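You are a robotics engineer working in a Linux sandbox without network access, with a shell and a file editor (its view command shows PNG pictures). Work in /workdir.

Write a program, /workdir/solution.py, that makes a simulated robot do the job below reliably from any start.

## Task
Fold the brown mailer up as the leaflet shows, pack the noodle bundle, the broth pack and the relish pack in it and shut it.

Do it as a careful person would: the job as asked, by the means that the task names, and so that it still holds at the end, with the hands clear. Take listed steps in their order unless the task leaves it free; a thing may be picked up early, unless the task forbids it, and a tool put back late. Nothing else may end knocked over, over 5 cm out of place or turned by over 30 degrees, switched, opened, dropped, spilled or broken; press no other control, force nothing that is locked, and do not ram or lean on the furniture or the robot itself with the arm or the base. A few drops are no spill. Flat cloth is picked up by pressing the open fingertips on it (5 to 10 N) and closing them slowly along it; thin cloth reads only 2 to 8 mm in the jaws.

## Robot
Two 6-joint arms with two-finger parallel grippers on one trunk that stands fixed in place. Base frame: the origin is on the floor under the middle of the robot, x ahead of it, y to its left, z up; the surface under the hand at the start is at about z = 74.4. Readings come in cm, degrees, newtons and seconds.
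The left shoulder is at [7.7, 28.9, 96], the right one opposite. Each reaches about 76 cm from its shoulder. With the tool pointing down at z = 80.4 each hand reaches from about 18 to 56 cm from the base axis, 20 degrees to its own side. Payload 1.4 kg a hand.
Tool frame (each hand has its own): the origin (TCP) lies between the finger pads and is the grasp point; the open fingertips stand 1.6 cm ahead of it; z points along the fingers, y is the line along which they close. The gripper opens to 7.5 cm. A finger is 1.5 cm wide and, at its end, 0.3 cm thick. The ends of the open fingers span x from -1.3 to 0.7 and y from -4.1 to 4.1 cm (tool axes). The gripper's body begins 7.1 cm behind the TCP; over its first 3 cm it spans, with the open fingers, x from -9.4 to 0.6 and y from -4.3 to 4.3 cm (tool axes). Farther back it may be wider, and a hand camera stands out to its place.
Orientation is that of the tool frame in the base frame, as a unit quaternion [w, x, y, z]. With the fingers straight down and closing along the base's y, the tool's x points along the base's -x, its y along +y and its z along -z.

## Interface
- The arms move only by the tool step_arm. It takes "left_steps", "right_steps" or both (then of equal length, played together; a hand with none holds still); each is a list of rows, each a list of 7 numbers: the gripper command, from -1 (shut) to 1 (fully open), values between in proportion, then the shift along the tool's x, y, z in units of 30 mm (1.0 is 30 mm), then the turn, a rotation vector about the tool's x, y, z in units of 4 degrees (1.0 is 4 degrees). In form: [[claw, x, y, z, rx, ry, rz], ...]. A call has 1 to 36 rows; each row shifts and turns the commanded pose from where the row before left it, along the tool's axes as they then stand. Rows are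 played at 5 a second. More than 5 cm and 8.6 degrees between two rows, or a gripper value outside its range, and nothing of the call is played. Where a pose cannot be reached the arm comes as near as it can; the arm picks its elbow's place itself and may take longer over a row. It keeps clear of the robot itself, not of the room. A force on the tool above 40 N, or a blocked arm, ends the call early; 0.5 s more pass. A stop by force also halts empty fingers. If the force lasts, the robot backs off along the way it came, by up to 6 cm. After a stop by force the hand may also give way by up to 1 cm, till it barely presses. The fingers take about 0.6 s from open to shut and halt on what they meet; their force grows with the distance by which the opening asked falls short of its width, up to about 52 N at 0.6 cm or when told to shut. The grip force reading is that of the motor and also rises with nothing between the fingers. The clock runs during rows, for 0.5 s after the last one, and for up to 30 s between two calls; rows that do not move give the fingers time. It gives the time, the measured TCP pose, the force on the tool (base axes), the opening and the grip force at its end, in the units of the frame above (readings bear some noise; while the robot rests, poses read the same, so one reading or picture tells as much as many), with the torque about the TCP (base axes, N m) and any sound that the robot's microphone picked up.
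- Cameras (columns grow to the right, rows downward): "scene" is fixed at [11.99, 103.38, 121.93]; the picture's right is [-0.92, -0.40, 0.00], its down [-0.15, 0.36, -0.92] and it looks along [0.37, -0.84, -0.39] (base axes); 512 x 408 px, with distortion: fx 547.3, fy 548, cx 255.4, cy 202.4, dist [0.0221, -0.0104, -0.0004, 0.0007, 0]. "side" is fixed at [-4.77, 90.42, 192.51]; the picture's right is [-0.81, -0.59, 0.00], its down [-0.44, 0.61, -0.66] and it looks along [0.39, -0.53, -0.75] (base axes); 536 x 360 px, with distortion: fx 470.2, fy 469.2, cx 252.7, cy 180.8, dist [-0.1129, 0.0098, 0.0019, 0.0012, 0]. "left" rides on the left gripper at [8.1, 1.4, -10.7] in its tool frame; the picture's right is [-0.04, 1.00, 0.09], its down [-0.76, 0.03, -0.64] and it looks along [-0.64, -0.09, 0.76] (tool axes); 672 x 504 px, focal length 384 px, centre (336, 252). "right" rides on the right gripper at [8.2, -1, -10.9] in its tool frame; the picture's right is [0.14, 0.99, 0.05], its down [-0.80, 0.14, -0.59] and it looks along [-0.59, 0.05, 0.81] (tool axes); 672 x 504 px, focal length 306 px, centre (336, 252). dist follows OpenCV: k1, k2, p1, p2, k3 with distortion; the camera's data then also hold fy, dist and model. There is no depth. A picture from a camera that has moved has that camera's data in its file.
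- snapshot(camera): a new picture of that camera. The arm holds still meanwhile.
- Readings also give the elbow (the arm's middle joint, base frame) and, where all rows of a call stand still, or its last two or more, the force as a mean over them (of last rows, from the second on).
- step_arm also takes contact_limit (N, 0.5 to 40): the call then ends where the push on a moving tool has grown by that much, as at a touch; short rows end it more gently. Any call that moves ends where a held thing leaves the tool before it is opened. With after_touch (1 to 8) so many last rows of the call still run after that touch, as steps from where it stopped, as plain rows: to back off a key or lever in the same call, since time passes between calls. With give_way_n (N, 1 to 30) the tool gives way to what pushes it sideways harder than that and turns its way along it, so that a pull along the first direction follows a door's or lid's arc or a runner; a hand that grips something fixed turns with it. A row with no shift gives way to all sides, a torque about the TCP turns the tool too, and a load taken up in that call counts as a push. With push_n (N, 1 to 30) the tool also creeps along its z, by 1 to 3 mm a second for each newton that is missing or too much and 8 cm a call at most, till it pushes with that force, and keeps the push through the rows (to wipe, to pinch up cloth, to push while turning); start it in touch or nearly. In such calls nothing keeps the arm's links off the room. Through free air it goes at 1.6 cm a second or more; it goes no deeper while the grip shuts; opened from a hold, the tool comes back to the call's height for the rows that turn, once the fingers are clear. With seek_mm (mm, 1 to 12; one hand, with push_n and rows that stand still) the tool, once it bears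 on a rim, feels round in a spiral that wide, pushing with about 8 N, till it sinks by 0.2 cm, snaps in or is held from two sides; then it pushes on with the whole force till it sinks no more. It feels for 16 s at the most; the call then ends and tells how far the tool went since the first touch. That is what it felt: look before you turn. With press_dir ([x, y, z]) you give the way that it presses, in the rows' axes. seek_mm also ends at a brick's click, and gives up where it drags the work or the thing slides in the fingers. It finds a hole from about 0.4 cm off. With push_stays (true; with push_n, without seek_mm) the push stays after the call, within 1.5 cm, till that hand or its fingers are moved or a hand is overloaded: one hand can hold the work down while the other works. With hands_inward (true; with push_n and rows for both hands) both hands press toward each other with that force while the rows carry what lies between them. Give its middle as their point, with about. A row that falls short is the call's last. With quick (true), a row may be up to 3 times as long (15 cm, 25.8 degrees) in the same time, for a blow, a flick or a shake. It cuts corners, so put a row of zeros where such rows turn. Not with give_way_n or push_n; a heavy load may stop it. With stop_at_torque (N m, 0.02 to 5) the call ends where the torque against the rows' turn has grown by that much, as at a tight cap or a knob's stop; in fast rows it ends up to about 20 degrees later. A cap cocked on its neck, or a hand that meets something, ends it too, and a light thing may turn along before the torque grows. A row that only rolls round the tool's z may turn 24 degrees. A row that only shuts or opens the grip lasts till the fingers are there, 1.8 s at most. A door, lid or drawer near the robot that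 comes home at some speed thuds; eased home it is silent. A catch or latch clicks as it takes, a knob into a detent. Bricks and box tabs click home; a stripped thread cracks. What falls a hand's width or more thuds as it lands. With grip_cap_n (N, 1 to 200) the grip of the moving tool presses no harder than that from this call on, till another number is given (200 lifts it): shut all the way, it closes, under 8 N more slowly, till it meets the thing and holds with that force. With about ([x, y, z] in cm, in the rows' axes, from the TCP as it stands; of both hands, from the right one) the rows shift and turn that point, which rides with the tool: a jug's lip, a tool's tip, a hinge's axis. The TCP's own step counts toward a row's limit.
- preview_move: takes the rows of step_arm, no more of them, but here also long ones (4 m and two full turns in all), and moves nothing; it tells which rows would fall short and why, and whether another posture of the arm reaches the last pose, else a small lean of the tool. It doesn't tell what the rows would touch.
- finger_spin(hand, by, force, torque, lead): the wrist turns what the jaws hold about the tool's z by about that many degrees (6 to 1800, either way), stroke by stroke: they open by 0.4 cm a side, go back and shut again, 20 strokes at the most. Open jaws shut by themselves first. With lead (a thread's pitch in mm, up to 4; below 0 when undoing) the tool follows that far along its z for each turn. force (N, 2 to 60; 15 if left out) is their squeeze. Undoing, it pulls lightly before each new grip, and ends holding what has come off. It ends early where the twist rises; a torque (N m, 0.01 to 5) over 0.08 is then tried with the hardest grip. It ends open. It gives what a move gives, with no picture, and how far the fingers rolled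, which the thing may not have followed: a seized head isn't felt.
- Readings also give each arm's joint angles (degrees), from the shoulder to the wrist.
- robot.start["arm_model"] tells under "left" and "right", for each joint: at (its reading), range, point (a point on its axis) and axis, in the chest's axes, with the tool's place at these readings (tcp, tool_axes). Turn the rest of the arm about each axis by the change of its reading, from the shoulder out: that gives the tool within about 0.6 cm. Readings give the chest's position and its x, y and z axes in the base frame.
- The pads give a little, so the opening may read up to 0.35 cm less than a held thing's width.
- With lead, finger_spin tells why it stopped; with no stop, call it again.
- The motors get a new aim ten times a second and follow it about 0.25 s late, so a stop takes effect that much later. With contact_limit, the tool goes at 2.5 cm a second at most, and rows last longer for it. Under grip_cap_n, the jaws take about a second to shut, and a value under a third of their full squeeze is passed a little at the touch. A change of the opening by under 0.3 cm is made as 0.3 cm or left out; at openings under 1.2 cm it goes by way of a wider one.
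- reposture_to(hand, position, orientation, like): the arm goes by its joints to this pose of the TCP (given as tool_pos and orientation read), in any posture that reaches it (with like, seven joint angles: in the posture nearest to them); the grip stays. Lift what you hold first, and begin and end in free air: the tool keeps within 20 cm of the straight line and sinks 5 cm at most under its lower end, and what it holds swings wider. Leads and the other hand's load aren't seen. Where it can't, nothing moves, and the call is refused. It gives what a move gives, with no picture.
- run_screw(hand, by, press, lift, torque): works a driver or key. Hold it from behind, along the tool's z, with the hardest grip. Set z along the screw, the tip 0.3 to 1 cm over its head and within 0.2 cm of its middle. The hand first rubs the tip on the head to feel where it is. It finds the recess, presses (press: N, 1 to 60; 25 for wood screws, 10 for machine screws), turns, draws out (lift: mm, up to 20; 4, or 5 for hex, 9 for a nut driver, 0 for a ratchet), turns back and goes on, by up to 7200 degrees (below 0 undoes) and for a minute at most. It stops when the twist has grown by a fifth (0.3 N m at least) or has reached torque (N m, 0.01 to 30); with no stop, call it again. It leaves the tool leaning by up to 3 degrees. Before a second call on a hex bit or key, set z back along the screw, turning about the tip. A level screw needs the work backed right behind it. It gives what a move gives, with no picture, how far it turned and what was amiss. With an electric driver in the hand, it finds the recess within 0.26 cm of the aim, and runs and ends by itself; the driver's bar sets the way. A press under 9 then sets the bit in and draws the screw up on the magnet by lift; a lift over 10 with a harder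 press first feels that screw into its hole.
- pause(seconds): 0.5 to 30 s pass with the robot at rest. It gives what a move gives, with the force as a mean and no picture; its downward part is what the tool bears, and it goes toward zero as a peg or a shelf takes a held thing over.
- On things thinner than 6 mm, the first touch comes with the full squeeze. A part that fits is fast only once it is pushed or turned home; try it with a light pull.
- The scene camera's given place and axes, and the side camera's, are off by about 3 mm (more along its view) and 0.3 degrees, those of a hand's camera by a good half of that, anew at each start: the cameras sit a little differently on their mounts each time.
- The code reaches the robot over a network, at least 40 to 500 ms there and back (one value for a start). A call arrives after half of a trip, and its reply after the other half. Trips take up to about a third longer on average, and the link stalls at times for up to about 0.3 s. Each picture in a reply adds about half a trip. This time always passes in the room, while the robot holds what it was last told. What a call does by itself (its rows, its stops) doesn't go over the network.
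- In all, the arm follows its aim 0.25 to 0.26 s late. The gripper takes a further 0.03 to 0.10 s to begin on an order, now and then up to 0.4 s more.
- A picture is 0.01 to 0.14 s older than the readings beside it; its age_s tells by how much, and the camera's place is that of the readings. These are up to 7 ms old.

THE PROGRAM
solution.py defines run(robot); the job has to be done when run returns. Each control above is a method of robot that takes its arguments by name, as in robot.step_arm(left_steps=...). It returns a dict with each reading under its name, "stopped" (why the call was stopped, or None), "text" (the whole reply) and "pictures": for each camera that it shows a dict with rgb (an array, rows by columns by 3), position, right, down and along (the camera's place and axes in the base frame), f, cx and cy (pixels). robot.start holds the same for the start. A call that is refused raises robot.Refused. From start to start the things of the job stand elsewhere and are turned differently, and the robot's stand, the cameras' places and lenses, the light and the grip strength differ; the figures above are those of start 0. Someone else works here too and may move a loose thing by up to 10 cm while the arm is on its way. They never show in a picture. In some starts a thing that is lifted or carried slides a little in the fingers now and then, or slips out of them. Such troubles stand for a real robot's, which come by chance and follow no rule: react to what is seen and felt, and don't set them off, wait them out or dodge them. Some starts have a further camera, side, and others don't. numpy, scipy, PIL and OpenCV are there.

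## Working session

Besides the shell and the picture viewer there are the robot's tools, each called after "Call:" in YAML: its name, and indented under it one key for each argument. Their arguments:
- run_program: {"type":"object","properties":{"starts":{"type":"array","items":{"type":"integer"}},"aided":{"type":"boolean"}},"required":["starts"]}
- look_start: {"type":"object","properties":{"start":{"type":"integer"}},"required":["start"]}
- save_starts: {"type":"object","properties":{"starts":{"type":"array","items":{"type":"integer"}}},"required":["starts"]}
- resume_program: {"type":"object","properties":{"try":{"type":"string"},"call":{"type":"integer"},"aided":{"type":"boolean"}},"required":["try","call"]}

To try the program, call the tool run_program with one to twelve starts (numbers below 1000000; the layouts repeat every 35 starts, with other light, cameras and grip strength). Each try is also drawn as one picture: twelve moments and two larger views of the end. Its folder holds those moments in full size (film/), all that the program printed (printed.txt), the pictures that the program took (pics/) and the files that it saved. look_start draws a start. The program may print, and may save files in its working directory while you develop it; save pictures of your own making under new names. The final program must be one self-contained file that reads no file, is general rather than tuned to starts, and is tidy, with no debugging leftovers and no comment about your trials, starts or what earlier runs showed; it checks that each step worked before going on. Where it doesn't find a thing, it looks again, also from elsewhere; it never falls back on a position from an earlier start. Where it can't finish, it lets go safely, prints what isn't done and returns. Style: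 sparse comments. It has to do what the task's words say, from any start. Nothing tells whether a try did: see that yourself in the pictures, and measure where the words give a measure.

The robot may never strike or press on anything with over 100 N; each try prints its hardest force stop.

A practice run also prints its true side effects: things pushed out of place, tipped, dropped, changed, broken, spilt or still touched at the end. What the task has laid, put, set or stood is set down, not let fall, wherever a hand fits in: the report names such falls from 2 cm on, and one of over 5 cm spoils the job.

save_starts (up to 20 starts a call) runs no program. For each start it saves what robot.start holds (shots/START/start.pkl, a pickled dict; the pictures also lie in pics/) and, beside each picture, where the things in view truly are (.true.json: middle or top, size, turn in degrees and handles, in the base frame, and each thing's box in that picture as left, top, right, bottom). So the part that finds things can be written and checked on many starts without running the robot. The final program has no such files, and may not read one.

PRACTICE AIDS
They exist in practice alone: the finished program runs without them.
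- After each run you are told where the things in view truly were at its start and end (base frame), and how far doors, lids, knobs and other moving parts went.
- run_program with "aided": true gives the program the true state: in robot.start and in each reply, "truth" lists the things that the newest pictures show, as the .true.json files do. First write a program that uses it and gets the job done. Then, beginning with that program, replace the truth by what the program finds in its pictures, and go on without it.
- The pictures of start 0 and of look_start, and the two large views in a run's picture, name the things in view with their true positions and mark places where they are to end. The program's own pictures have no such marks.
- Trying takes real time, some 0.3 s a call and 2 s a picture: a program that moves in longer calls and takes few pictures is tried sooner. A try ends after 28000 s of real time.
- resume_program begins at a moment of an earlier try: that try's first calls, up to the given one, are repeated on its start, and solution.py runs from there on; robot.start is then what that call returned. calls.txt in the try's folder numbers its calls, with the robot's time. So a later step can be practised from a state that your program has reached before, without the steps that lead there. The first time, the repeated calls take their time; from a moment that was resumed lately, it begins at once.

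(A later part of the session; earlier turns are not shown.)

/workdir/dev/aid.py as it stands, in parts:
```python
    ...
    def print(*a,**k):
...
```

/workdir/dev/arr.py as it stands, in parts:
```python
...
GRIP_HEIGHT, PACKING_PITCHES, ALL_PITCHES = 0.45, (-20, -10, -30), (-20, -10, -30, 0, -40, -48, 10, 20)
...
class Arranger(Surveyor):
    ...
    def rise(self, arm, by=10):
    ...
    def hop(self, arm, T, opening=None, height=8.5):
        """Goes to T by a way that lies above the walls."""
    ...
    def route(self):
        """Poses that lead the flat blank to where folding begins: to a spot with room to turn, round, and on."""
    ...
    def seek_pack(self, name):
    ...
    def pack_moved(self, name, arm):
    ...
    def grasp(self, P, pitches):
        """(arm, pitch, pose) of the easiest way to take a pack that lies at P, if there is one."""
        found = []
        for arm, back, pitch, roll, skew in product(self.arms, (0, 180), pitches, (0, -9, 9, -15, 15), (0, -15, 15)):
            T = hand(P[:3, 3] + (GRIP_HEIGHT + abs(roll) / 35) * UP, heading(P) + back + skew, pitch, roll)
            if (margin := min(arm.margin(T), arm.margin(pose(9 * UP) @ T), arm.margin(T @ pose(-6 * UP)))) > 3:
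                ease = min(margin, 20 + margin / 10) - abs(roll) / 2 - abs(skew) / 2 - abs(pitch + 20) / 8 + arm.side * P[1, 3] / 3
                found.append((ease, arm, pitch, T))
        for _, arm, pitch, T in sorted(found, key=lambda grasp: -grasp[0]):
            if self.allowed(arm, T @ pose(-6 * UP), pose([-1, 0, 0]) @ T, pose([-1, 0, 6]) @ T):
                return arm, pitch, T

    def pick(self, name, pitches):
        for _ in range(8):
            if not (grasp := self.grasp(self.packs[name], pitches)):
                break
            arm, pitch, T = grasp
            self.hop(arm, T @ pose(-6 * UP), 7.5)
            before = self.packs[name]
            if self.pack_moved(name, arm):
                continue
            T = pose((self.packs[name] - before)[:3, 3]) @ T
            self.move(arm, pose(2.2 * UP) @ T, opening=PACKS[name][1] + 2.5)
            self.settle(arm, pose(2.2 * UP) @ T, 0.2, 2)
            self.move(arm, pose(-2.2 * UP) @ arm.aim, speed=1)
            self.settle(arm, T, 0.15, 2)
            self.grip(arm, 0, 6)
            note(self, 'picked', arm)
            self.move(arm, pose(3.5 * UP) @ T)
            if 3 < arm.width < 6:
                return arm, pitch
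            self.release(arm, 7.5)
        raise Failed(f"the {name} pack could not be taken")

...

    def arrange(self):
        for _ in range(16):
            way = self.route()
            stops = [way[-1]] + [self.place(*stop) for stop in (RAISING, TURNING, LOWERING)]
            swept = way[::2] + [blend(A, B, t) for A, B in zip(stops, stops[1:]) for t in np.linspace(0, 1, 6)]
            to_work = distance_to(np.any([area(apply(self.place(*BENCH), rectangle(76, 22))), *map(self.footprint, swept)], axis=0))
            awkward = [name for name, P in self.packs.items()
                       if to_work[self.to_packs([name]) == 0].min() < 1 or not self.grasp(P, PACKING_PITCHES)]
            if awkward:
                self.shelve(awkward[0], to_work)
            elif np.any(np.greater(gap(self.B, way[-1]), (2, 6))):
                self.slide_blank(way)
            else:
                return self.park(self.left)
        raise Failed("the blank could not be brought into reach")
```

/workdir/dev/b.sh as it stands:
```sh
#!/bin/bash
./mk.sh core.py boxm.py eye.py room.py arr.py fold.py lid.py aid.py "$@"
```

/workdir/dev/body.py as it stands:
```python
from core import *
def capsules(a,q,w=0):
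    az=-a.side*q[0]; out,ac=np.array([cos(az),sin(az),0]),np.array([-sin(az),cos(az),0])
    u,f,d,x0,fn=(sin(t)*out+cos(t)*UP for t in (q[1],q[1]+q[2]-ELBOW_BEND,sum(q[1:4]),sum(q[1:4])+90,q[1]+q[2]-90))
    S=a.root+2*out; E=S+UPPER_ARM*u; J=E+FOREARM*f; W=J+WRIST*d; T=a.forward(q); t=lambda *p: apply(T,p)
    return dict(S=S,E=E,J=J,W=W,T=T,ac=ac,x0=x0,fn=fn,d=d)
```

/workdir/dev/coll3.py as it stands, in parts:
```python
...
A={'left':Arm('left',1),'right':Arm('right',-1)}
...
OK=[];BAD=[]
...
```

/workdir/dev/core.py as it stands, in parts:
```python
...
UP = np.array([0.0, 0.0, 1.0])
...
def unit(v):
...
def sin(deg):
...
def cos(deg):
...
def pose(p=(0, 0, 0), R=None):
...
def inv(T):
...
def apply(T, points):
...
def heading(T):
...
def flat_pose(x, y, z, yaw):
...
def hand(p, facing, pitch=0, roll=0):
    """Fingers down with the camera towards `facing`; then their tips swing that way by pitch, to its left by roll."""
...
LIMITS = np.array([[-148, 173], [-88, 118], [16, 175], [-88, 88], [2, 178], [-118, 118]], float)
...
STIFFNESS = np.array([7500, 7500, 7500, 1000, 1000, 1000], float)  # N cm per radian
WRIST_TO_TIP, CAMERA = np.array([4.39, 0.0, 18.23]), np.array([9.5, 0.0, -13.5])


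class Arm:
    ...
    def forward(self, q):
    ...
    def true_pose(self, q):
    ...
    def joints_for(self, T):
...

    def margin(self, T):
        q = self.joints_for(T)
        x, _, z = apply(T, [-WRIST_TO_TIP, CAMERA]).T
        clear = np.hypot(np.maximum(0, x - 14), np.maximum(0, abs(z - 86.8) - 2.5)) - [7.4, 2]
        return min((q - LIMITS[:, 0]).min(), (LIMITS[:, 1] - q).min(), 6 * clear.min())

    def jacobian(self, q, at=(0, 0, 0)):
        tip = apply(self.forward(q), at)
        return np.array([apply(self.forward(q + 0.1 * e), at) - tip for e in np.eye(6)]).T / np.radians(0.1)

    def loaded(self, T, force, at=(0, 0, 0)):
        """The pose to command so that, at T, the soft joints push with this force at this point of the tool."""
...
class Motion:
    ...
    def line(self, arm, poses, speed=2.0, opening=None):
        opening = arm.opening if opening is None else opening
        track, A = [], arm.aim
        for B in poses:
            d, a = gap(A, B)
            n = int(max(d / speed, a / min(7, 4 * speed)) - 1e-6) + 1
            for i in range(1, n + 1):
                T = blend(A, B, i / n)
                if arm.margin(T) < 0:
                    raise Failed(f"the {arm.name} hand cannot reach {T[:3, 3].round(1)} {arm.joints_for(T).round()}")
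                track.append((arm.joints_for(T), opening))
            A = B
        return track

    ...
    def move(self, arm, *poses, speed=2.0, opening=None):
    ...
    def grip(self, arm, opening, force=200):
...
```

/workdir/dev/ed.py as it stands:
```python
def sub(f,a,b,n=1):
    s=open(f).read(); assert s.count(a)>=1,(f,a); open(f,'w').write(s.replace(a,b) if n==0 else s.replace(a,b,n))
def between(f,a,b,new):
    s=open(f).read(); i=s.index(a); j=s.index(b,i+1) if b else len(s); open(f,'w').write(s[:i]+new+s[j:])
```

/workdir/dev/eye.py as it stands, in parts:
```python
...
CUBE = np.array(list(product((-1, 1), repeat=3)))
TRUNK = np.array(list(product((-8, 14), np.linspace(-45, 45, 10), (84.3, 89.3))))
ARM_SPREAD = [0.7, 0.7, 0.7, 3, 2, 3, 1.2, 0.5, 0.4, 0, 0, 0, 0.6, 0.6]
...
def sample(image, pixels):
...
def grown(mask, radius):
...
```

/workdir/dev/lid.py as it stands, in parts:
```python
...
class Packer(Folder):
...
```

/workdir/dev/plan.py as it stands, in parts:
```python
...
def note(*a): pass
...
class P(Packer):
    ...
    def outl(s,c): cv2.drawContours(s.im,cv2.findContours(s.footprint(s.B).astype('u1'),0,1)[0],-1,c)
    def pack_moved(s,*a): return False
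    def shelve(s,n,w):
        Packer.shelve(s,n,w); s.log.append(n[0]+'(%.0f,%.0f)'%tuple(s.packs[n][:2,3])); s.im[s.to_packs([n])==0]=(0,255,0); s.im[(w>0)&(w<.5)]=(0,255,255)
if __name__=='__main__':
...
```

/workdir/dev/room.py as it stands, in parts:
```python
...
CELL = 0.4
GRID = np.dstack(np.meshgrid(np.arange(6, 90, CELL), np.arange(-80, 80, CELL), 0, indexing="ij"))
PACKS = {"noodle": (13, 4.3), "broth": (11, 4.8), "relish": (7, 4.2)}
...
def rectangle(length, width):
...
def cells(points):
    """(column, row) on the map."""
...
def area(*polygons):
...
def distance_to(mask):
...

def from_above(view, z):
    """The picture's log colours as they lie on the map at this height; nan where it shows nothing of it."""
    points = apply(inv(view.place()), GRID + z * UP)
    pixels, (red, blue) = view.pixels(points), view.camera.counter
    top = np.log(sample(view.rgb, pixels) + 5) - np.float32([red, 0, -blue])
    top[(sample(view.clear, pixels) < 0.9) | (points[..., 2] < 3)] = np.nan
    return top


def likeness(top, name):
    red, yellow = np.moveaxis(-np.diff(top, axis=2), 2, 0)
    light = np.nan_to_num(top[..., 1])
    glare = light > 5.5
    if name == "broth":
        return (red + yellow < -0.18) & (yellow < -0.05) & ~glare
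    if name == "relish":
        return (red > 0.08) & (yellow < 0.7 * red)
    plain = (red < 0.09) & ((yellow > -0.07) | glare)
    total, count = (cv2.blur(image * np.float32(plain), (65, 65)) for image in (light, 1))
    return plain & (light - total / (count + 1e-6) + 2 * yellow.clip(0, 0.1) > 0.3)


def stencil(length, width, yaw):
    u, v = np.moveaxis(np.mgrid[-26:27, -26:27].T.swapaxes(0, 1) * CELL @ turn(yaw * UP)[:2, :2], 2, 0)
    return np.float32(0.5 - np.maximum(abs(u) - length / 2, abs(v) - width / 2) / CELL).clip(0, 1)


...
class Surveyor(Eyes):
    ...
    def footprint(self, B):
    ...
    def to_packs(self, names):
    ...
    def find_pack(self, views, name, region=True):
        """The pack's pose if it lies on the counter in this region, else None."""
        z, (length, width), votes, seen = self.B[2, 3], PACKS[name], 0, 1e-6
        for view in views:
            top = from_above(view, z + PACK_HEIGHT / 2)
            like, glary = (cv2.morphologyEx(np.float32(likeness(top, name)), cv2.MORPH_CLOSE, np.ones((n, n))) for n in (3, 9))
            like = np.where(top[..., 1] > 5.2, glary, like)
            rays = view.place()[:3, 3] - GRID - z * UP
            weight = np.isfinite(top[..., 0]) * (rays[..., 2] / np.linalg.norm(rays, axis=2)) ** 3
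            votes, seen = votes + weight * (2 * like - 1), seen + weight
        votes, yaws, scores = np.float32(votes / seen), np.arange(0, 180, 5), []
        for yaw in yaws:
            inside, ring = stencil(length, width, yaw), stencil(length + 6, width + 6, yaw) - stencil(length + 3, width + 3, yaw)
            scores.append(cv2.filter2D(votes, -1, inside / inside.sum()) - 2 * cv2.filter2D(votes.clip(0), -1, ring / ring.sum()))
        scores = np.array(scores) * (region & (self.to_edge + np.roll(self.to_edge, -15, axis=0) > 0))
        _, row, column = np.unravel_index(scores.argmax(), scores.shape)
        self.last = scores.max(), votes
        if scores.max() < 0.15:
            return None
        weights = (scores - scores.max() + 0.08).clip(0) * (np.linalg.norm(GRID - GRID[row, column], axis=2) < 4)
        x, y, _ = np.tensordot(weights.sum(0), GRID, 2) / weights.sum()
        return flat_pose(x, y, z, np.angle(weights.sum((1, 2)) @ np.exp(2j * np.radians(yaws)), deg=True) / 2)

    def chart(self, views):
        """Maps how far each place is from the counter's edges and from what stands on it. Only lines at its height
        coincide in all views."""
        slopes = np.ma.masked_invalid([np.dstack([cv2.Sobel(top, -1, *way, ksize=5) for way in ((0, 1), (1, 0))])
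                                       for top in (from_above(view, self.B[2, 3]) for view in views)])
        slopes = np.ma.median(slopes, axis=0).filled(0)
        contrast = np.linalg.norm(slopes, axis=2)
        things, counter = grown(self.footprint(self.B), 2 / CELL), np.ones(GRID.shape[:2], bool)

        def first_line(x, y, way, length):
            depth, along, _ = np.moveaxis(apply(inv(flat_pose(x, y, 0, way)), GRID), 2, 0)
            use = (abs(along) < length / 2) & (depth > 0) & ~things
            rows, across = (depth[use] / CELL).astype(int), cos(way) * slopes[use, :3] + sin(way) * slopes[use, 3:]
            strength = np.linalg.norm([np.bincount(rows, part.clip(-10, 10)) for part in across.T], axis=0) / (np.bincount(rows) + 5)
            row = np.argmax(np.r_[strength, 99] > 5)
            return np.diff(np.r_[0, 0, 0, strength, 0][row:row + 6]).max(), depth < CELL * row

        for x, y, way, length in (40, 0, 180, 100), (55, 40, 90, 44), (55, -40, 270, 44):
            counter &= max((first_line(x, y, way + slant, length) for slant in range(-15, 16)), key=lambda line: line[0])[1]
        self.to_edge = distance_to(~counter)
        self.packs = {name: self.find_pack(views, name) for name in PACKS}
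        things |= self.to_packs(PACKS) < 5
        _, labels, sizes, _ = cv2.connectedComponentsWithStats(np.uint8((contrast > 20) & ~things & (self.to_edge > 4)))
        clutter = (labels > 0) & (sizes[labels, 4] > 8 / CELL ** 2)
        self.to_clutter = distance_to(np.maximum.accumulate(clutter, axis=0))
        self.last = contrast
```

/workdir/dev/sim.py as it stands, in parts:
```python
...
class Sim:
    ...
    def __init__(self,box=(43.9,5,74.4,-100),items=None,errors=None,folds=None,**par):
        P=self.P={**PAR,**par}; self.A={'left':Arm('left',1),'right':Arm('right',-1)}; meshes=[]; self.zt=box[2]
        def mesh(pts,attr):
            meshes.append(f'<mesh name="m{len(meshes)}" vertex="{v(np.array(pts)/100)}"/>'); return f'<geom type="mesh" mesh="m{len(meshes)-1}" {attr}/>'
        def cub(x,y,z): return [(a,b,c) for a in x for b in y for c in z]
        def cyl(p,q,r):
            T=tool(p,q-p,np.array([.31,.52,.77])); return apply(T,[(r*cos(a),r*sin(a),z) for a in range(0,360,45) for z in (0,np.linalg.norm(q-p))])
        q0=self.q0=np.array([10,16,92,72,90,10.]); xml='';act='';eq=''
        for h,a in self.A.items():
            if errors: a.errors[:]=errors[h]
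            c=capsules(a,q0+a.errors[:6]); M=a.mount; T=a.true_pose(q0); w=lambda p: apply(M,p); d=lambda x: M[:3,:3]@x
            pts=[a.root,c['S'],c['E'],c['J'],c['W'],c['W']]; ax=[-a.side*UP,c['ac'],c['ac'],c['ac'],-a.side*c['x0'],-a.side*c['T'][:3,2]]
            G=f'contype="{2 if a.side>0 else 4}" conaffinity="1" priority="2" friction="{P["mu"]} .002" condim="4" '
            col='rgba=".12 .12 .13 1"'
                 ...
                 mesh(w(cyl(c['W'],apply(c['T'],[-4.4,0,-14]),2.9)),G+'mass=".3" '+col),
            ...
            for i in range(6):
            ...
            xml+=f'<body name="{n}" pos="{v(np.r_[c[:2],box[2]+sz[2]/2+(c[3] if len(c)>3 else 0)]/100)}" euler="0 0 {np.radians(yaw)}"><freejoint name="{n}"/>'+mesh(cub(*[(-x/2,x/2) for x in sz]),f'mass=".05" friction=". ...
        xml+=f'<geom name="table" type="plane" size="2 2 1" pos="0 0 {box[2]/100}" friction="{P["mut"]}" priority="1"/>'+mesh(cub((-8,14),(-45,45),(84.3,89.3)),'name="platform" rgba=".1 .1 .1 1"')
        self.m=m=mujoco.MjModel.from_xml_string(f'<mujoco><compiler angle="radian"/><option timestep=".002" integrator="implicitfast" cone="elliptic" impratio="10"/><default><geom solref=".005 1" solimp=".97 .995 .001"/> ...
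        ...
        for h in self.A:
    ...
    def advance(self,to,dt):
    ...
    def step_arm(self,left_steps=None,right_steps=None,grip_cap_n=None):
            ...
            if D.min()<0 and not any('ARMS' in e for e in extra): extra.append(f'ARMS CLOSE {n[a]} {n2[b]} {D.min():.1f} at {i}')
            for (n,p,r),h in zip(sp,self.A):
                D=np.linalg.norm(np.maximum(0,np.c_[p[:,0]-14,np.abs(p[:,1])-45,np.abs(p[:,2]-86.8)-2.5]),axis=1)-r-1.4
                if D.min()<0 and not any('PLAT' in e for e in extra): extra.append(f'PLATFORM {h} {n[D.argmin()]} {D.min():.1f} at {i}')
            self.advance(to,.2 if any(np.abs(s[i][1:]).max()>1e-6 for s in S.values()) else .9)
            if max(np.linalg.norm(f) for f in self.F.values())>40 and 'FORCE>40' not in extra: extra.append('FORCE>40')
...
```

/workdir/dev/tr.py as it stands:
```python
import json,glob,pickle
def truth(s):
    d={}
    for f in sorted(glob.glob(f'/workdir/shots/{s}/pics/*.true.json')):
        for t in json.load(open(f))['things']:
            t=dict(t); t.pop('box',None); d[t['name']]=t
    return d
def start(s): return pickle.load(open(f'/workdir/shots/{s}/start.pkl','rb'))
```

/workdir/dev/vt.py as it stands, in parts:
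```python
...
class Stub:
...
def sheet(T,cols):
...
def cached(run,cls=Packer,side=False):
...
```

View /workdir/start0/pics/000_side.png

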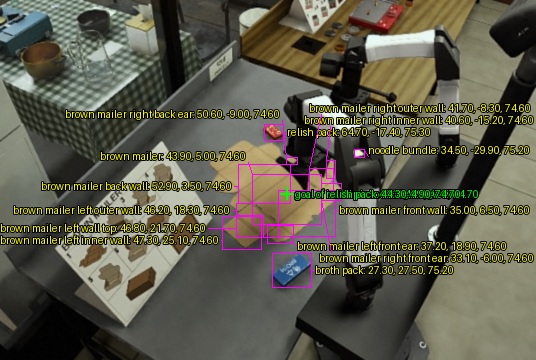

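```bash
cd /workdir/dev && cat > /tmp/c2.py <<'E'
from vt import *
T=[]
for s,n in (0,'side'),(0,'scene'),(7,'scene'):
    p=start(s)['pictures'][n]; im=(255*(p['rgb']/255)**.5).astype('u1').copy(); im=cv2.resize(im,None,fx=1,fy=1); G=inv(pose(p['position'],np.c_[p['right'],p['down'],p['along']]))
    for (Y,Z),col in ((45,89.3),(255,0,0)),((42.1,85.8),(0,255,0)):
        P=np.vstack([np.linspace((0,Y,Z),(14,Y,Z),8),np.linspace((14,Y,Z),(14,-Y,Z),30),np.linspace((14,-Y,Z),(0,-Y,Z),8)])
        u=cv2.projectPoints(apply(G,P),np.zeros(3),np.zeros(3),np.array([[p['f'],0,p['cx']],[0,p.get('fy',p['f']),p['cy']],[0,0,1]]),np.array(p.get('dist',[0.]*5)))[0][:,0]
        for x in u: cv2.circle(im,tuple(x.astype(int)),1,col,-1)
    T.append(cv2.resize(im,(560,420)))
sheet(T,3)
E
./py /tmp/c2.py
```

```text
(no output)
```

View /tmp/a.png

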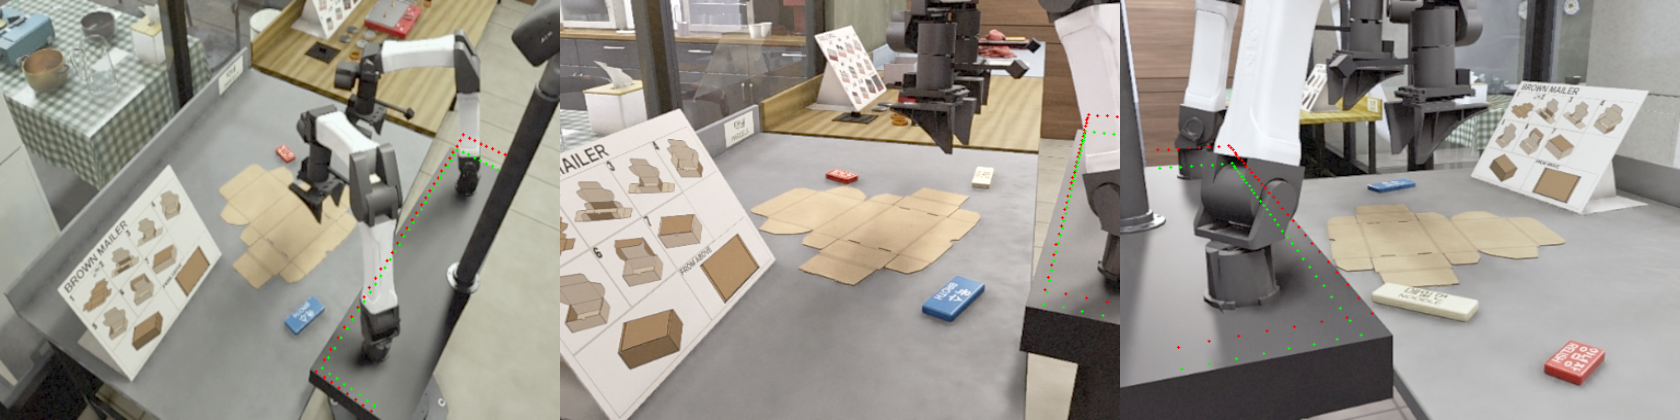

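```bash
cd /workdir/dev && cat > /tmp/c2.py <<'E'
from vt import *
def pr(s,n,P):
    p=start(s)['pictures'][n]; G=inv(pose(p['position'],np.c_[p['right'],p['down'],p['along']]))
    return (cv2.projectPoints(apply(G,[P]),np.zeros(3),np.zeros(3),np.array([[p['f'],0,p['cx']],[0,p.get('fy',p['f']),p['cy']],[0,0,1]]),np.array(p.get('dist',[0.]*5)))[0][0,0])/p['rgb'].shape[1::-1]*(560,420)
r=least_squares(lambda x:np.r_[pr(0,'side',x[:3])-(309,371),pr(0,'scene',x[:3])-(466,309),pr(7,'scene',x[:3]*[1,-1,1])-(272,337),pr(7,'scene',[x[0],-x[1],x[3]])-(273,389)],[14,44,86,80.]); print(r.x,r.fun)
E
./py /tmp/c2.py; cat > /tmp/c.py <<'E'
from coll3 import *
def fr(n,w,q):
    a=A[n]; T=a.forward(q); return T,w,a.root
T,w,root=[np.array(x) for x in zip(*[fr(*b) for b in BAD+OK])]; nb=len(BAD)
def clear(x):
    def sd(p):
        d=np.stack([p[...,0]-16,abs(p[...,1])-44,abs(p[...,2]-83)-3],-1); e=p-root; e[:,2]=(e[:,2]-x[1]).clip(0)
        return np.minimum(np.linalg.norm(d.clip(0),axis=-1)+d.max(-1).clip(None,0),np.linalg.norm(e,axis=1)-x[0])
    t=lambda X,Y,Z: T[:,:3,3]+T[:,:3,0]*X+T[:,:3,1]*np.reshape(Y,(-1,1))+T[:,:3,2]*Z
    two=lambda X,Y,Z: np.minimum(sd(t(X,Y,Z)),sd(t(X,-Y,Z)))
    return {'W':sd(t(-4.4,0,x[2]))-x[3],'bar':sd(t(-4.4,0,x[4]))-x[5],'cam':sd(t(x[6],0,x[7]))-x[8],'r1':two(x[9],x[10],x[11])-x[12],'r2':two(x[13],x[10],x[11])-x[12],
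      's1':two(x[14],w/2+x[15],x[16])-x[17],'s2':two(x[18],w/2+x[15],x[16])-x[17],'tip':two(x[19],w/2+x[20],x[21])-x[22]}
x0=np.array([5,0,-17,5,-11,5,9.5,-13.5,2,-9,4,-8,1.5,0,-8.5,1,-6.5,2,0,0,0,-1,2])
def res(x):
    c=np.min(list(clear(x).values()),0); return np.r_[c[:nb],c[nb:].clip(None,0),.1*(x-x0)]
best=min((least_squares(res,x0+np.random.randn(len(x0))*(i>0)*.7,loss='soft_l1',f_scale=.3) for i in range(12)),key=lambda r:r.cost)
x=best.x; print(best.cost,x); C=clear(x); c=np.array(list(C.values()))[:,:nb]
for i,k in enumerate(C): s=c.argmin(0)==i; print(k,s.sum(),np.percentile(c[i,s],[0,5,25,75,95,100]).round(2) if s.any() else '')
print(np.sort(res(x)[nb:-len(x)])[:5])
E
./py /tmp/c.py | tail -n +3
```

```text
[15.72 44.84 86.55 81.61] [ 0.62  1.17 -0.68 -2.06  0.19  1.18 -0.42  0.  ]
26.77402302564663 [  5.9   0.3 -18.1   4.4  -8.9   3.7   8.2 -14.    1.8  -8.7   3.5  -9.2   0.9  -0.6  -8.3   1.1  -7.4   1.8  -0.5   0.    0.3  -2.8   1.1]
W 1 [0.1 0.1 0.1 0.1 0.1 0.1]
bar 3 [-0.1 -0.1 -0.   0.1  0.1  0.1]
cam 173 [-2.4 -0.9 -0.3  0.5  1.   1.5]
r1 12 [-0.5 -0.3 -0.2  0.1  0.4  0.6]
r2 38 [-0.6 -0.5 -0.2  0.2  0.4  0.5]
s1 65 [-0.7 -0.5 -0.2  0.1  0.5  1.1]
s2 167 [-1.1 -0.5 -0.2  0.2  0.4  1.6]
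tip 68 [-0.7 -0.5 -0.2  0.2  0.6  0.7]
[-1.2 -0.1 -0.  -0.  -0. ]
```

```bash
cd /workdir/dev && python3 - <<'E'
from ed import *
sub('core.py','''WRIST_TO_TIP, CAMERA = np.array([4.39, 0.0, 18.23]), np.array([9.5, 0.0, -13.5])
''','''WRIST_TO_TIP, CAMERA = np.array([4.39, 0.0, 18.23]), np.array([9.0, 0.0, -13.8])
HAND_BALLS = np.array([(-4.4, 0, -18, 4.5), (-4.4, 0, -9, 3.8), (*CAMERA, 2.3), (0, -4, -2.8, 1.2), (0, 4, -2.8, 1.2),
                       *product((-8.3, -0.5), (-4.85, 4.85), [-7.4], [1.8])])
PLATFORM = np.array([(-8, -44.5, 80.5), (16, 44.5, 86.5)])
''')
between('core.py','    def margin(self','    def jacobian','''    def joint_margin(self, T):
        q = self.joints_for(T)
        return min((q - LIMITS[:, 0]).min(), (LIMITS[:, 1] - q).min())

    def margin(self, T):
        """Degrees left to the joints' stops, or sixths of a cm to the platform and the shoulder."""
        if (margin := self.joint_margin(T)) < 0 or T[0, 3] > 42:
            return margin
        balls = np.array([apply(P, HAND_BALLS[:, :3]) for P in (T, self.forward(self.joints_for(T)))])
        clear = np.minimum(np.linalg.norm(balls - balls.clip(*PLATFORM), axis=2),
                           np.linalg.norm(balls - balls.clip(self.root - 9 * UP, self.root), axis=2) - 6)
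        return min(margin, 6 * (clear - HAND_BALLS[:, 3]).min())

''')
sub('core.py','if arm.margin(T) < 0','if arm.joint_margin(T) < 0',0)
sub('eye.py','TRUNK = np.array(list(product((-8, 14), np.linspace(-45, 45, 10), (84.3, 89.3))))','TRUNK = np.array(list(product(PLATFORM[:, 0], np.linspace(*PLATFORM[:, 1], 10), PLATFORM[:, 2])))')
sub('sim.py','cub((-8,14),(-45,45),(84.3,89.3))','cub((-8,16),(-44.5,44.5),(81,86.5))')
between('sim.py','            for (n,p,r),h in zip(sp,self.A):','            self.advance(to','''            for h,a in self.A.items():
                D=a.margin(a.true_pose(to[h]))
                if D<0 and not any('PLAT' in e for e in extra): extra.append(f'PLATFORM {h} {D/6:.1f} at {i}')
''')
E
rm -f maps/*; ./py plan.py 054_start3 054_start23 054_start28 054_start32 053_start18 053_start7
```

```text
054_start3 1 the noodle pack could not be taken
054_start23 1 the noodle pack could not be taken
054_start28 6 n(40,46) b(30,-46) r(24,-52) S(34,-4,-149) S(37,-4,-120)
054_start32 2 n(42,46) the broth pack could not be taken
053_start18 4 b(38,-44) r(52,-44) S(40,-3,-125)
053_start7 4 n(49,-48) r(34,-45) S(39,-3,-125)
```

View /tmp/a.png

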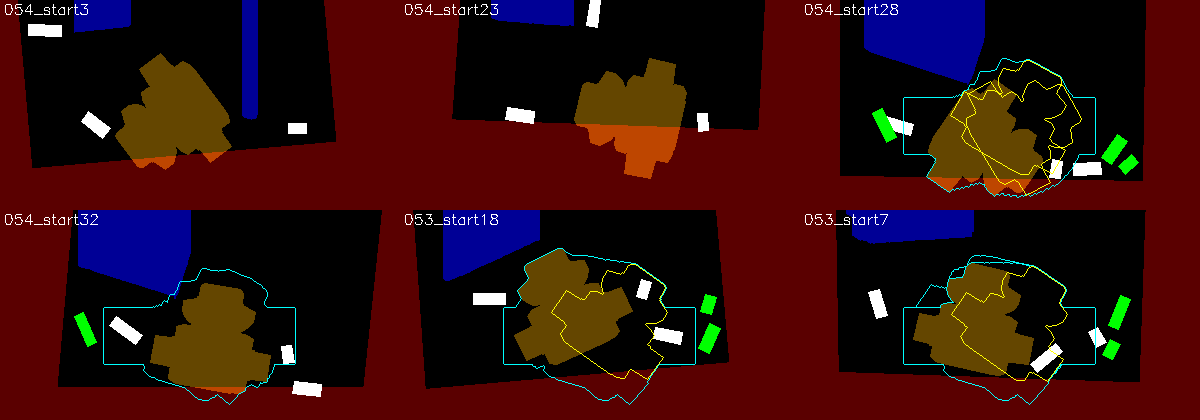

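```bash
cd /workdir/dev && cat > mos.py <<'E'
from vt import *
import warnings; warnings.simplefilter('ignore')
T=[]
for run in sys.argv[1:]:
    m,V=cached(run); tops=np.array([from_above(v,m.B[2,3]) for v in V]); m.chart(V); con=m.last
    med=np.nan_to_num(np.exp(np.nanmedian(tops,0))).clip(0,255).astype('u1'); m.find_pack(V,'noodle'); sc,votes=m.last; print(run,sc)
    T+=[x[::-1,::-1] for x in (med,np.dstack([(con*8).clip(0,255)]*2+[255*(m.to_edge==0)]).astype('u1'),np.dstack([(votes*127+128)]*3).astype('u1'))]
sheet(T,3)
E
./py mos.py 054_start3 054_start23 054_start32
```

```text
054_start3 0.1974728
054_start23 0.5690739
054_start32 0.7118628
```

View /tmp/a.png

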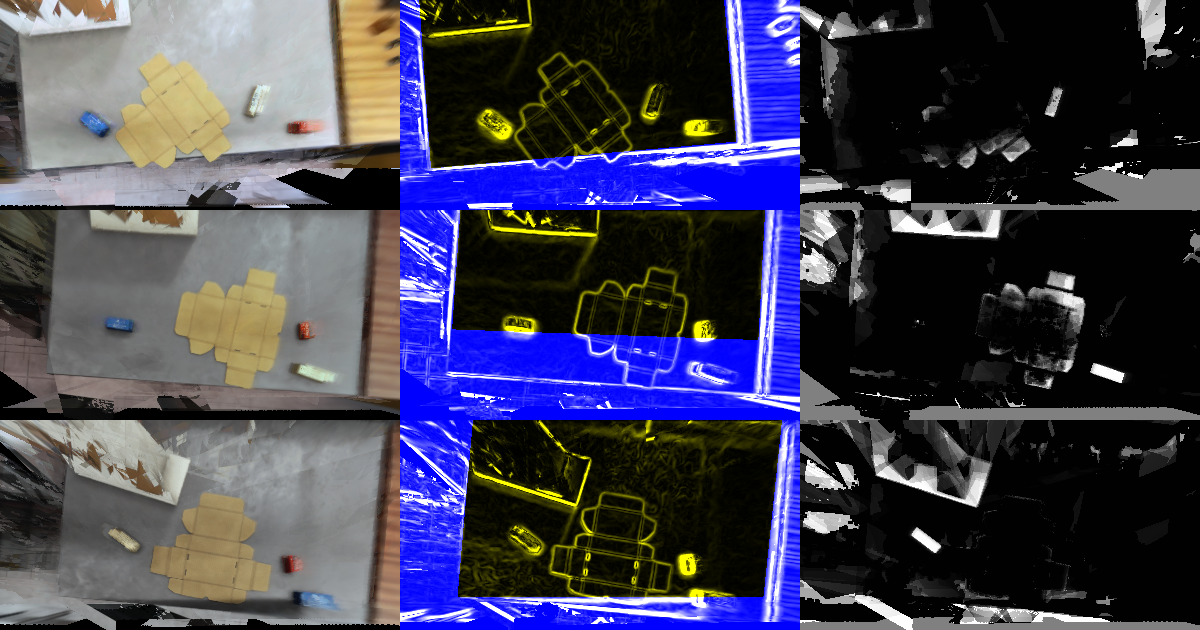

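```bash
cd /workdir/dev && ls ../runs/*/views.pkl | cut -d/ -f3 | tr '\n' ' '; cat tr.py; cat > /tmp/n.py <<'E'
from vt import *
import warnings,json; warnings.simplefilter('ignore')
def things(s):
    th={}
    for f in glob.glob(f'/workdir/shots/{s%35}/pics/000_*.true.json'):
        for t in json.load(open(f))['things']: th[t['name']]=t
    return th
for run in '054_start3 054_start23 054_start28 054_start32 053_start18 053_start7 051_start33 051_start10'.split():
    m,V=cached(run); t=things(int(run.split('start')[1]))['noodle bundle']; P=flat_pose(*t['centre'],t['yaw'])
    I=area(apply(P,rectangle(10,2.5))); O=area(apply(P,rectangle(22,14)))&~area(apply(P,rectangle(18,10)))&~grown(m.footprint(m.B),3); C=m.footprint(m.B); R=[]
    for v in V:
        top=from_above(v,m.B[2,3]+.8); f=np.dstack([top[...,1],-np.diff(top,axis=2)])
        if np.isfinite(top[I]).all(): R.append(np.r_[np.median(f[I],0)-np.nanmedian(f[O],0),np.nanmedian(f[O],0),np.nanmedian(f[C],0)[1:]])
    R=np.array(R); print(run,len(R),np.nanpercentile(R,10,axis=0),np.nanpercentile(R,90,axis=0))
E
./py /tmp/n.py
```

```text
050_start18 050_start32 050_start4 050_start7 051_start10 051_start18 051_start28 051_start32 051_start33 051_start7 052_start18 052_start28 052_start7 053_start18 053_start28 053_start7 054_start23 054_start28 054_start3 054_start32 import json,glob,pickle
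def truth(s):
    d={}
    for f in sorted(glob.glob(f'/workdir/shots/{s}/pics/*.true.json')):
        for t in json.load(open(f))['things']:
            t=dict(t); t.pop('box',None); d[t['name']]=t
    return d
def start(s): return pickle.load(open(f'/workdir/shots/{s}/start.pkl','rb'))
054_start3 14 [ 0.08 -0.07 -0.04  5.13 -0.06 -0.01  0.05  0.39] [ 0.3  -0.    0.09  5.31 -0.01  0.01  0.12  0.43]
054_start23 9 [ 0.41 -0.11  0.15  4.86 -0.03 -0.01  0.11  0.45] [ 0.59 -0.04  0.18  4.95 -0.02 -0.    0.12  0.52]
054_start28 7 [ 0.57 -0.09  0.23  4.33 -0.02 -0.02  0.13  0.39] [ 0.78  0.    0.3   4.69 -0.01 -0.02  0.15  0.52]
054_start32 10 [ 0.59 -0.02  0.08  4.36 -0.   -0.01  0.13  0.36] [0.85 0.07 0.26 4.6  0.01 0.   0.15 0.41]
053_start18 6 [ 0.59 -0.15  0.16  4.74 -0.01  0.01  0.02  0.39] [ 0.67 -0.1   0.2   4.84  0.02  0.01  0.04  0.49]
053_start7 12 [ 0.39 -0.02  0.1   4.81 -0.02 -0.02  0.11  0.28] [ 0.54  0.01  0.13  5.02 -0.01 -0.01  0.14  0.31]
051_start33 5 [ 0.31 -0.05  0.16  4.92 -0.   -0.    0.16  0.31] [ 0.43  0.01  0.18  5.06  0.   -0.    0.18  0.37]
051_start10 11 [ 0.55 -0.02  0.13  4.68 -0.02 -0.01  0.16  0.34] [ 0.65  0.    0.19  4.78 -0.01 -0.    0.19  0.37]
```

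```bash
cd /workdir/dev && python3 - <<'E'
from ed import *
between('room.py','    def chart(self',None,'''    def chart(self, views):
        """Maps how far each place is from the counter's edges and from what stands on it. Only lines at its height
        coincide in all views."""
        slopes = median([np.dstack([cv2.Sobel(top, -1, *way, ksize=5) for way in ((0, 1), (1, 0))])
                         for top in (from_above(view, self.B[2, 3]) for view in views)])
        slopes[grown(self.footprint(self.B), 2 / CELL)] = np.nan

        def first_line(x, y, way, length):
            frame = flat_pose(x, y, 0, way)
            lines = apply(frame, np.dstack(np.meshgrid(np.arange(0, 40, CELL), np.arange(-length / 2, length / 2), 0)))
            strength = np.linalg.norm(median(sample(np.float32(cos(way) * slopes[..., :3] + sin(way) * slopes[..., 3:]), cells(lines))), axis=1)
            row = np.argmax(np.r_[strength, 99] > 5)
            return np.diff(np.r_[0, 0, 0, strength, 0].clip(0, 20)[row:row + 6]).max(), apply(inv(frame), GRID)[..., 0] < CELL * row

        counter = np.all([max((first_line(x, y, way + slant, length) for slant in range(-15, 16)), key=lambda line: line[0])[1]
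                          for x, y, way, length in ((40, 0, 180, 100), (55, 40, 90, 44), (55, -40, 270, 44))], axis=0)
        self.to_edge, self.to_clutter = distance_to(~counter), 99
        self.packs = {name: self.find_pack(views, name) for name in ("broth", "relish")}
        lines = (np.linalg.norm(slopes, axis=2) > 20) & (self.to_packs(self.packs) > 5) & (self.to_edge > 4)
        _, labels, boxes, _ = cv2.connectedComponentsWithStats(np.uint8(grown(lines, 2)))
        clutter = lines & (boxes[labels, 2:4].max(2) > 22 / CELL)
        self.to_clutter = distance_to(np.maximum.accumulate(clutter, axis=0))
        self.packs["noodle"] = self.find_pack(views, "noodle")
        self.last = np.linalg.norm(slopes, axis=2)
''')
sub('room.py','(region & (self.to_edge','(region & (self.to_clutter > 1) & (self.to_edge')
sub('room.py','''def from_above(''','''def median(layers):
    return np.ma.median(np.ma.masked_invalid(layers), axis=0).filled(0)


def from_above(''')
between('room.py','    plain = (red < 0.09)','def stencil','''    plain = (red < 0.09) & (yellow < 0.35) & ((yellow > -0.07) | glare)
    total, count = (cv2.blur(image * np.float32(plain), (65, 65)) for image in (light, 1))
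    ground = total / (count + 1e-6)
    return plain & (light - ground + 2 * yellow.clip(0, 0.1) > np.interp(ground, [4.9, 5.3], [0.3, 0.11]))


''')
E
cat > ch.py <<'E'
from vt import *
import warnings,os; warnings.simplefilter('ignore')
T=[]
for run in sys.argv[1:]:
    m,V=cached(run); t=time.time(); m.chart(V); t=time.time()-t; tr=truth(int(run.split('start')[1])%35); s=''
    pickle.dump({k:getattr(m,k) for k in ('B','packs','to_edge','to_clutter')},open(f'maps/{run}.pkl','wb'))
    for n in PACKS:
        P=m.find_pack(V,n); k=[v for k,v in tr.items() if k.startswith(n)]
        s+=f' {n[0]} {m.last[0]:.2f} '+(f"{(P[:2,3]-k[0]['centre'][:2]).round(1)} {(heading(P)-k[0]['yaw']+90)%180-90:.0f}" if k and P is not None else '?')
    print(run,'%.1fs'%t,s)
    im=np.nan_to_num(np.exp(np.nanmedian([from_above(v,m.B[2,3]) for v in V[3::2]],0))).clip(0,255).astype('u1')
    for mask,c in (m.to_edge>0,(255,0,0)),(m.to_clutter==0,(0,0,255)),(m.to_packs(PACKS)<.1,(0,255,0)): cv2.drawContours(im,cv2.findContours(mask.astype('u1'),0,1)[0],-1,c)
    T.append(im[::-1,::-1])
sheet(T,min(4,len(T)))
E
./py ch.py 054_start3 054_start23 054_start28 054_start32 053_start18 053_start7 051_start33 051_start10
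```

```text
054_start3 3.4s  n 0.65 [ 0.7 -0.2] -0 b 0.99 [ 0.1 -0. ] 0 r 0.98 [ 0.4 -0.1] 2
054_start23 3.1s  n 0.87 [ 0.3 -0.5] 0 b 0.92 [ 0.3 -0.1] -1 r 0.84 [ 0.2 -0.2] -1
054_start28 2.9s  n 0.96 [-0.2  0.3] -0 b 0.91 [-0.7 -0. ] -0 r 0.82 [-0.5  0.3] 1
054_start32 2.9s  n 0.71 [ 0.  -0.3] -1 b 0.90 [-0.5 -0.3] -0 r 0.96 [-0.3 -0.4] -1
053_start18 3.0s  n 0.91 [ 0.7 -0.2] -1 b 1.00 [ 0.3 -0.5] 0 r 0.96 [ 0.1 -0.4] 0
053_start7 3.0s  n 0.92 [ 0.2 -0.2] 1 b 1.00 [0.2 0.1] 0 r 0.99 [ 0. -0.] -0
051_start33 3.1s  n 0.94 [0.1 0. ] -0 b 0.99 [-0.3 -0. ] -0 r 0.90 [-1.   0.1] -2
051_start10 3.0s  n 0.92 [ 0.  -0.2] 0 b 0.95 [-0.2  0.1] -1 r 0.98 [0.1 0.1] -1
```

View /tmp/a.png

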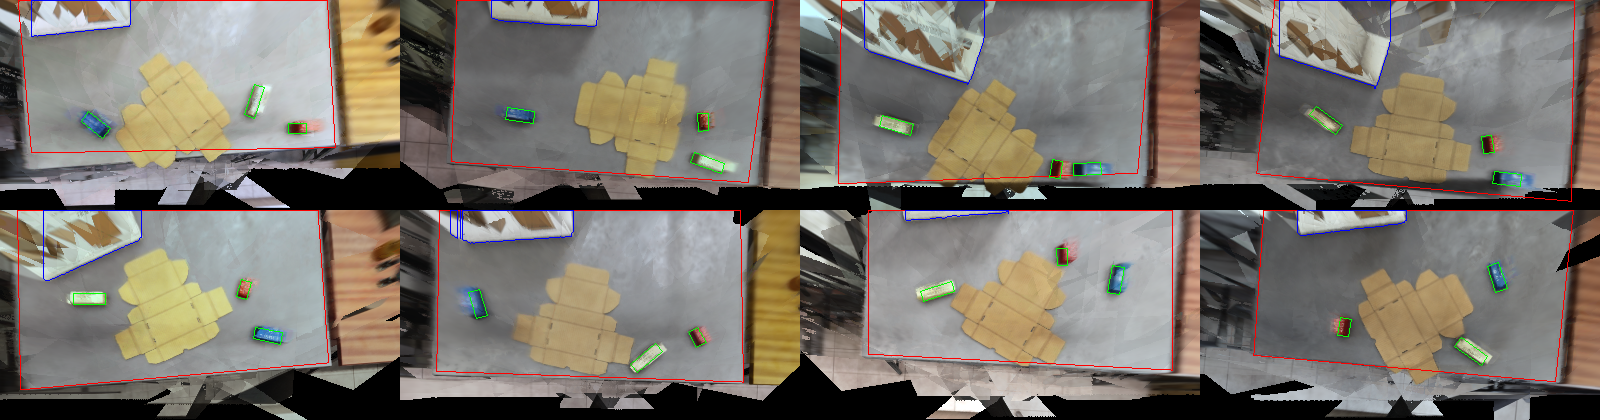

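```bash
cd /workdir/dev && python3 - <<'E'
from ed import *
sub('room.py','.clip(0, 20)[row','[row')
E
cat > /tmp/g.py <<'E'
from vt import *
m=Packer(Stub(start(0))); m.allowed=lambda *a:True
for s in range(35):
    for k,t in truth(s).items():
        if k.split()[0] in PACKS:
            P=flat_pose(*t['centre'][:2],t['centre'][2]-.8,t['yaw'])
            if not m.grasp(P,PACKING_PITCHES):
                g=m.grasp(P,ALL_PITCHES+(30,40)); print(s,k[0],t['centre'],t['yaw'],g and (g[0].name,g[1],round(g[0].margin(g[2]))))
E
time ./py /tmp/g.py
```

```text
2 b [20.3, -38.4, 74.2] 104.0 ('right', 30, 7)
28 r [22.6, -23.0, 75.7] 170.0 ('right', 20, 20)
32 b [18.7, -42.8, 74.2] -96.0 None
33 r [72.0, -25.2, 73.9] -177.0 ('right', -48, 40)
real	0m7.073s
user	0m7.170s
sys	0m0.062s
```

```bash
cd /workdir/dev && cat > /tmp/g2.py <<'E'
from vt import *
m=Packer(Stub(start(0))); a=m.right
for c,yaw in ([18.2,-43.1,73.5],-96),([20.3,-38.4,73.5],104),([19,-30,73.5],90),([19,-30,75.3],90),([21,-30,75.3],0),([21,-30,75.3],45):
    P=flat_pose(*c,yaw); R=[]
    for back,pitch,roll,skew,o in product((0,180),range(-50,51,10),(0,-9,9,-15,15,-22,22),(0,-15,15),(-2.5,0,2.5)):
        T=hand(apply(P,[o,0,GRIP_HEIGHT+abs(roll)/35]),yaw+back+skew,pitch,roll)
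        R.append((round(min(a.margin(T),a.margin(pose(9*UP)@T),a.margin(T@pose(-6*UP)))),round(a.margin(T)),back,pitch,roll,skew,o))
    print(c,sorted(R)[-4:],sorted(R,key=lambda r:r[1])[-3:])
E
./py /tmp/g2.py
```

```text
[18.2, -43.1, 73.5] [(13, 18, 180, 40, 0, 15, 2.5), (14, 17, 180, 40, -22, 15, 2.5), (14, 17, 180, 40, -9, 15, 2.5), (14, 18, 180, 40, -15, 15, 2.5)] [(3, 22, 180, 50, 0, -15, 2.5), (9, 22, 180, 50, -9, 0, 2.5), (9, 23, 180, 50, -15, 0, 2.5)]
[20.3, -38.4, 73.5] [(10, 18, 0, 40, 15, 15, -2.5), (11, 13, 0, 10, 22, 15, -2.5), (12, 14, 0, 20, 22, 15, -2.5), (12, 16, 0, 30, 22, 15, -2.5)] [(4, 18, 0, 50, 0, 15, -2.5), (5, 18, 0, 50, -9, 15, -2.5), (4, 18, 0, 50, -15, 15, -2.5)]
[19, -30, 73.5] [(0, 1, 0, 20, 22, 15, 2.5), (0, 1, 180, 20, -22, -15, -2.5), (0, 1, 180, 20, -22, -15, 0), (0, 1, 180, 20, -22, -15, 2.5)] [(-11, 6, 180, 50, 9, -15, -2.5), (-11, 6, 180, 50, 9, -15, 0), (-11, 6, 180, 50, 9, -15, 2.5)]
[19, -30, 75.3] [(-2, -2, 0, 40, 22, 15, 2.5), (-2, -2, 180, 40, -22, -15, -2.5), (-2, -2, 180, 40, -22, -15, 0), (-2, -2, 180, 40, -22, -15, 2.5)] [(-5, 0, 180, 50, -22, -15, -2.5), (-5, 0, 180, 50, -22, -15, 0), (-5, 0, 180, 50, -22, -15, 2.5)]
[21, -30, 75.3] [(24, 28, 180, 20, 9, -15, 2.5), (25, 25, 180, 20, 0, 0, 2.5), (26, 26, 180, 20, 0, -15, 2.5), (26, 26, 180, 20, 0, 15, 2.5)] [(18, 36, 180, 30, 0, 15, 2.5), (19, 36, 180, 30, -9, -15, 2.5), (19, 36, 180, 30, 9, 15, 2.5)]
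[21, -30, 75.3] [(22, 26, 180, 30, 0, 0, 2.5), (23, 23, 180, 20, -9, 0, 2.5), (24, 24, 180, 20, 0, -15, 2.5), (24, 29, 180, 20, -9, -15, 2.5)] [(17, 31, 180, 30, -9, -15, 2.5), (21, 31, 180, 30, 9, -15, 2.5), (15, 31, 180, 30, -15, -15, 2.5)]
```

```bash
cd /workdir/dev && python3 - <<'E'
from ed import *
sub('arr.py','(0, -9, 9, -15, 15), (0, -15, 15)','(0, -8, 8), (0, -15, 15)')
sub('arr.py','''    def pick(self, name, pitches):
        for _ in range(8):
            if not (grasp := self.grasp(self.packs[name], pitches)):
                break
''','''    def drag(self, name):
        """Slides a pack that lies too near or too far, with a fingertip on its top."""
        P = self.packs[name]
        arm = self.left if P[1, 3] > 0 else self.right
        step = pose(7 * unit([40 - P[0, 3], (arm.root[1] - P[1, 3]) / 2, 0]))
        stances = product(range(90, 271, 15), range(-50, 26, 15), range(-30, 31, 15))
        T = max((hand(P[:3, 3] + PACK_HEIGHT * UP, *stance) for stance in stances),
                key=lambda T: min(15, *map(arm.margin, (T, step @ T, pose(7 * UP) @ T))) - 10 * T[2, 2])
        self.hop(arm, pose(UP) @ T, 0)
        self.move(arm, arm.loaded(T, -5 * UP), arm.loaded(step @ T, 0.4 * step[:3, 3] - 5 * UP), speed=0.7)
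        note(self, 'dragged', arm)
        self.rise(arm, 7)
        self.grip(arm, 7.5)
        self.pack_moved(name, arm)

    def pick(self, name, pitches):
        for _ in range(10):
            if not (grasp := self.grasp(self.packs[name], pitches)):
                self.drag(name)
                continue
''')
sub('arr.py','''        for _ in range(16):
            way = self.route()''','''        shelved = []
        for _ in range(20):
            way = self.route()''')
sub('arr.py','''            awkward = [name for name, P in self.packs.items()
                       if to_work[self.to_packs([name]) == 0].min() < 1 or not self.grasp(P, PACKING_PITCHES)]
            if awkward:
''','''            awkward = [name for name, P in self.packs.items() if name not in shelved
                       and (to_work[self.to_packs([name]) == 0].min() < 1 or not self.grasp(P, PACKING_PITCHES))]
            if awkward:
                shelved.append(awkward[0])
''')
sub('arr.py','''    def arrange(self):
''','''    def arrange(self):
        for name in PACKS:
            if self.packs[name] is None:
                self.seek_pack(name)
''')
sub('plan.py',"    def pack_moved(s,*a): return False\n","    def pack_moved(s,*a): return False\n    def drag(s,n): Packer.drag(s,n); P=s.packs[n]; s.packs[n]=pose(7*unit([40-P[0,3],(30*np.sign(P[1,3])-P[1,3])/2,0]))@P; s.log.append('drag '+n)\n")
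E
./py ch.py 054_start3 054_start23 054_start28 054_start32 053_start18 053_start7 051_start33 051_start10 > /dev/null; ./py plan.py 054_start3 054_start23 054_start28 054_start32 053_start18 053_start7 051_start33 051_start10
```

```text
054_start3 6 b(41,45) r(39,-44) n(52,-43) S(47,-0,-28) S(44,-4,-94) S(44,-3,-130)
054_start23 4 b(44,45) n(28,-47) S(38,-9,-78) S(37,-4,-120)
054_start28 5 b(30,-46) r(38,-42) n(40,46) S(34,-4,-149) S(37,-4,-120)
054_start32 4 drag broth b(30,-47) r(43,-44) n(42,46) S(37,-4,-120)
053_start18 4 b(40,-44) r(52,-43) S(39,-3,-125)
053_start7 3 r(39,-44) n(31,-49) S(39,-3,-125)
051_start33 2 r(48,-44) S(44,-5,-130)
051_start10 3 r(43,44) n(35,-46) S(42,-3,-130)
```

View /tmp/a.png

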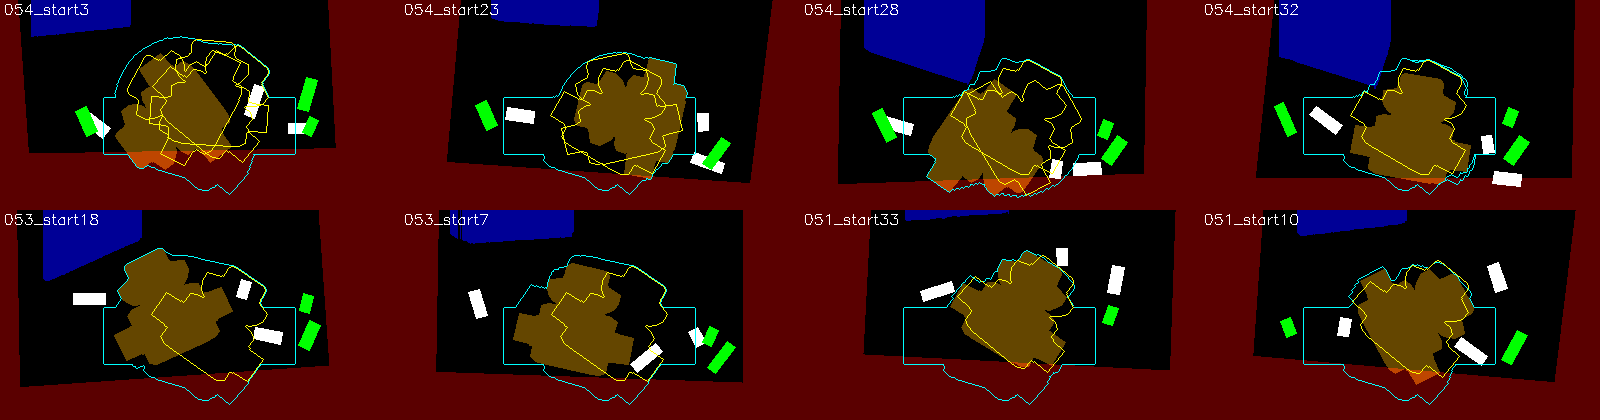

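```bash
cd /workdir/dev && ./b.sh t3.py
```

```text
(no output)
```

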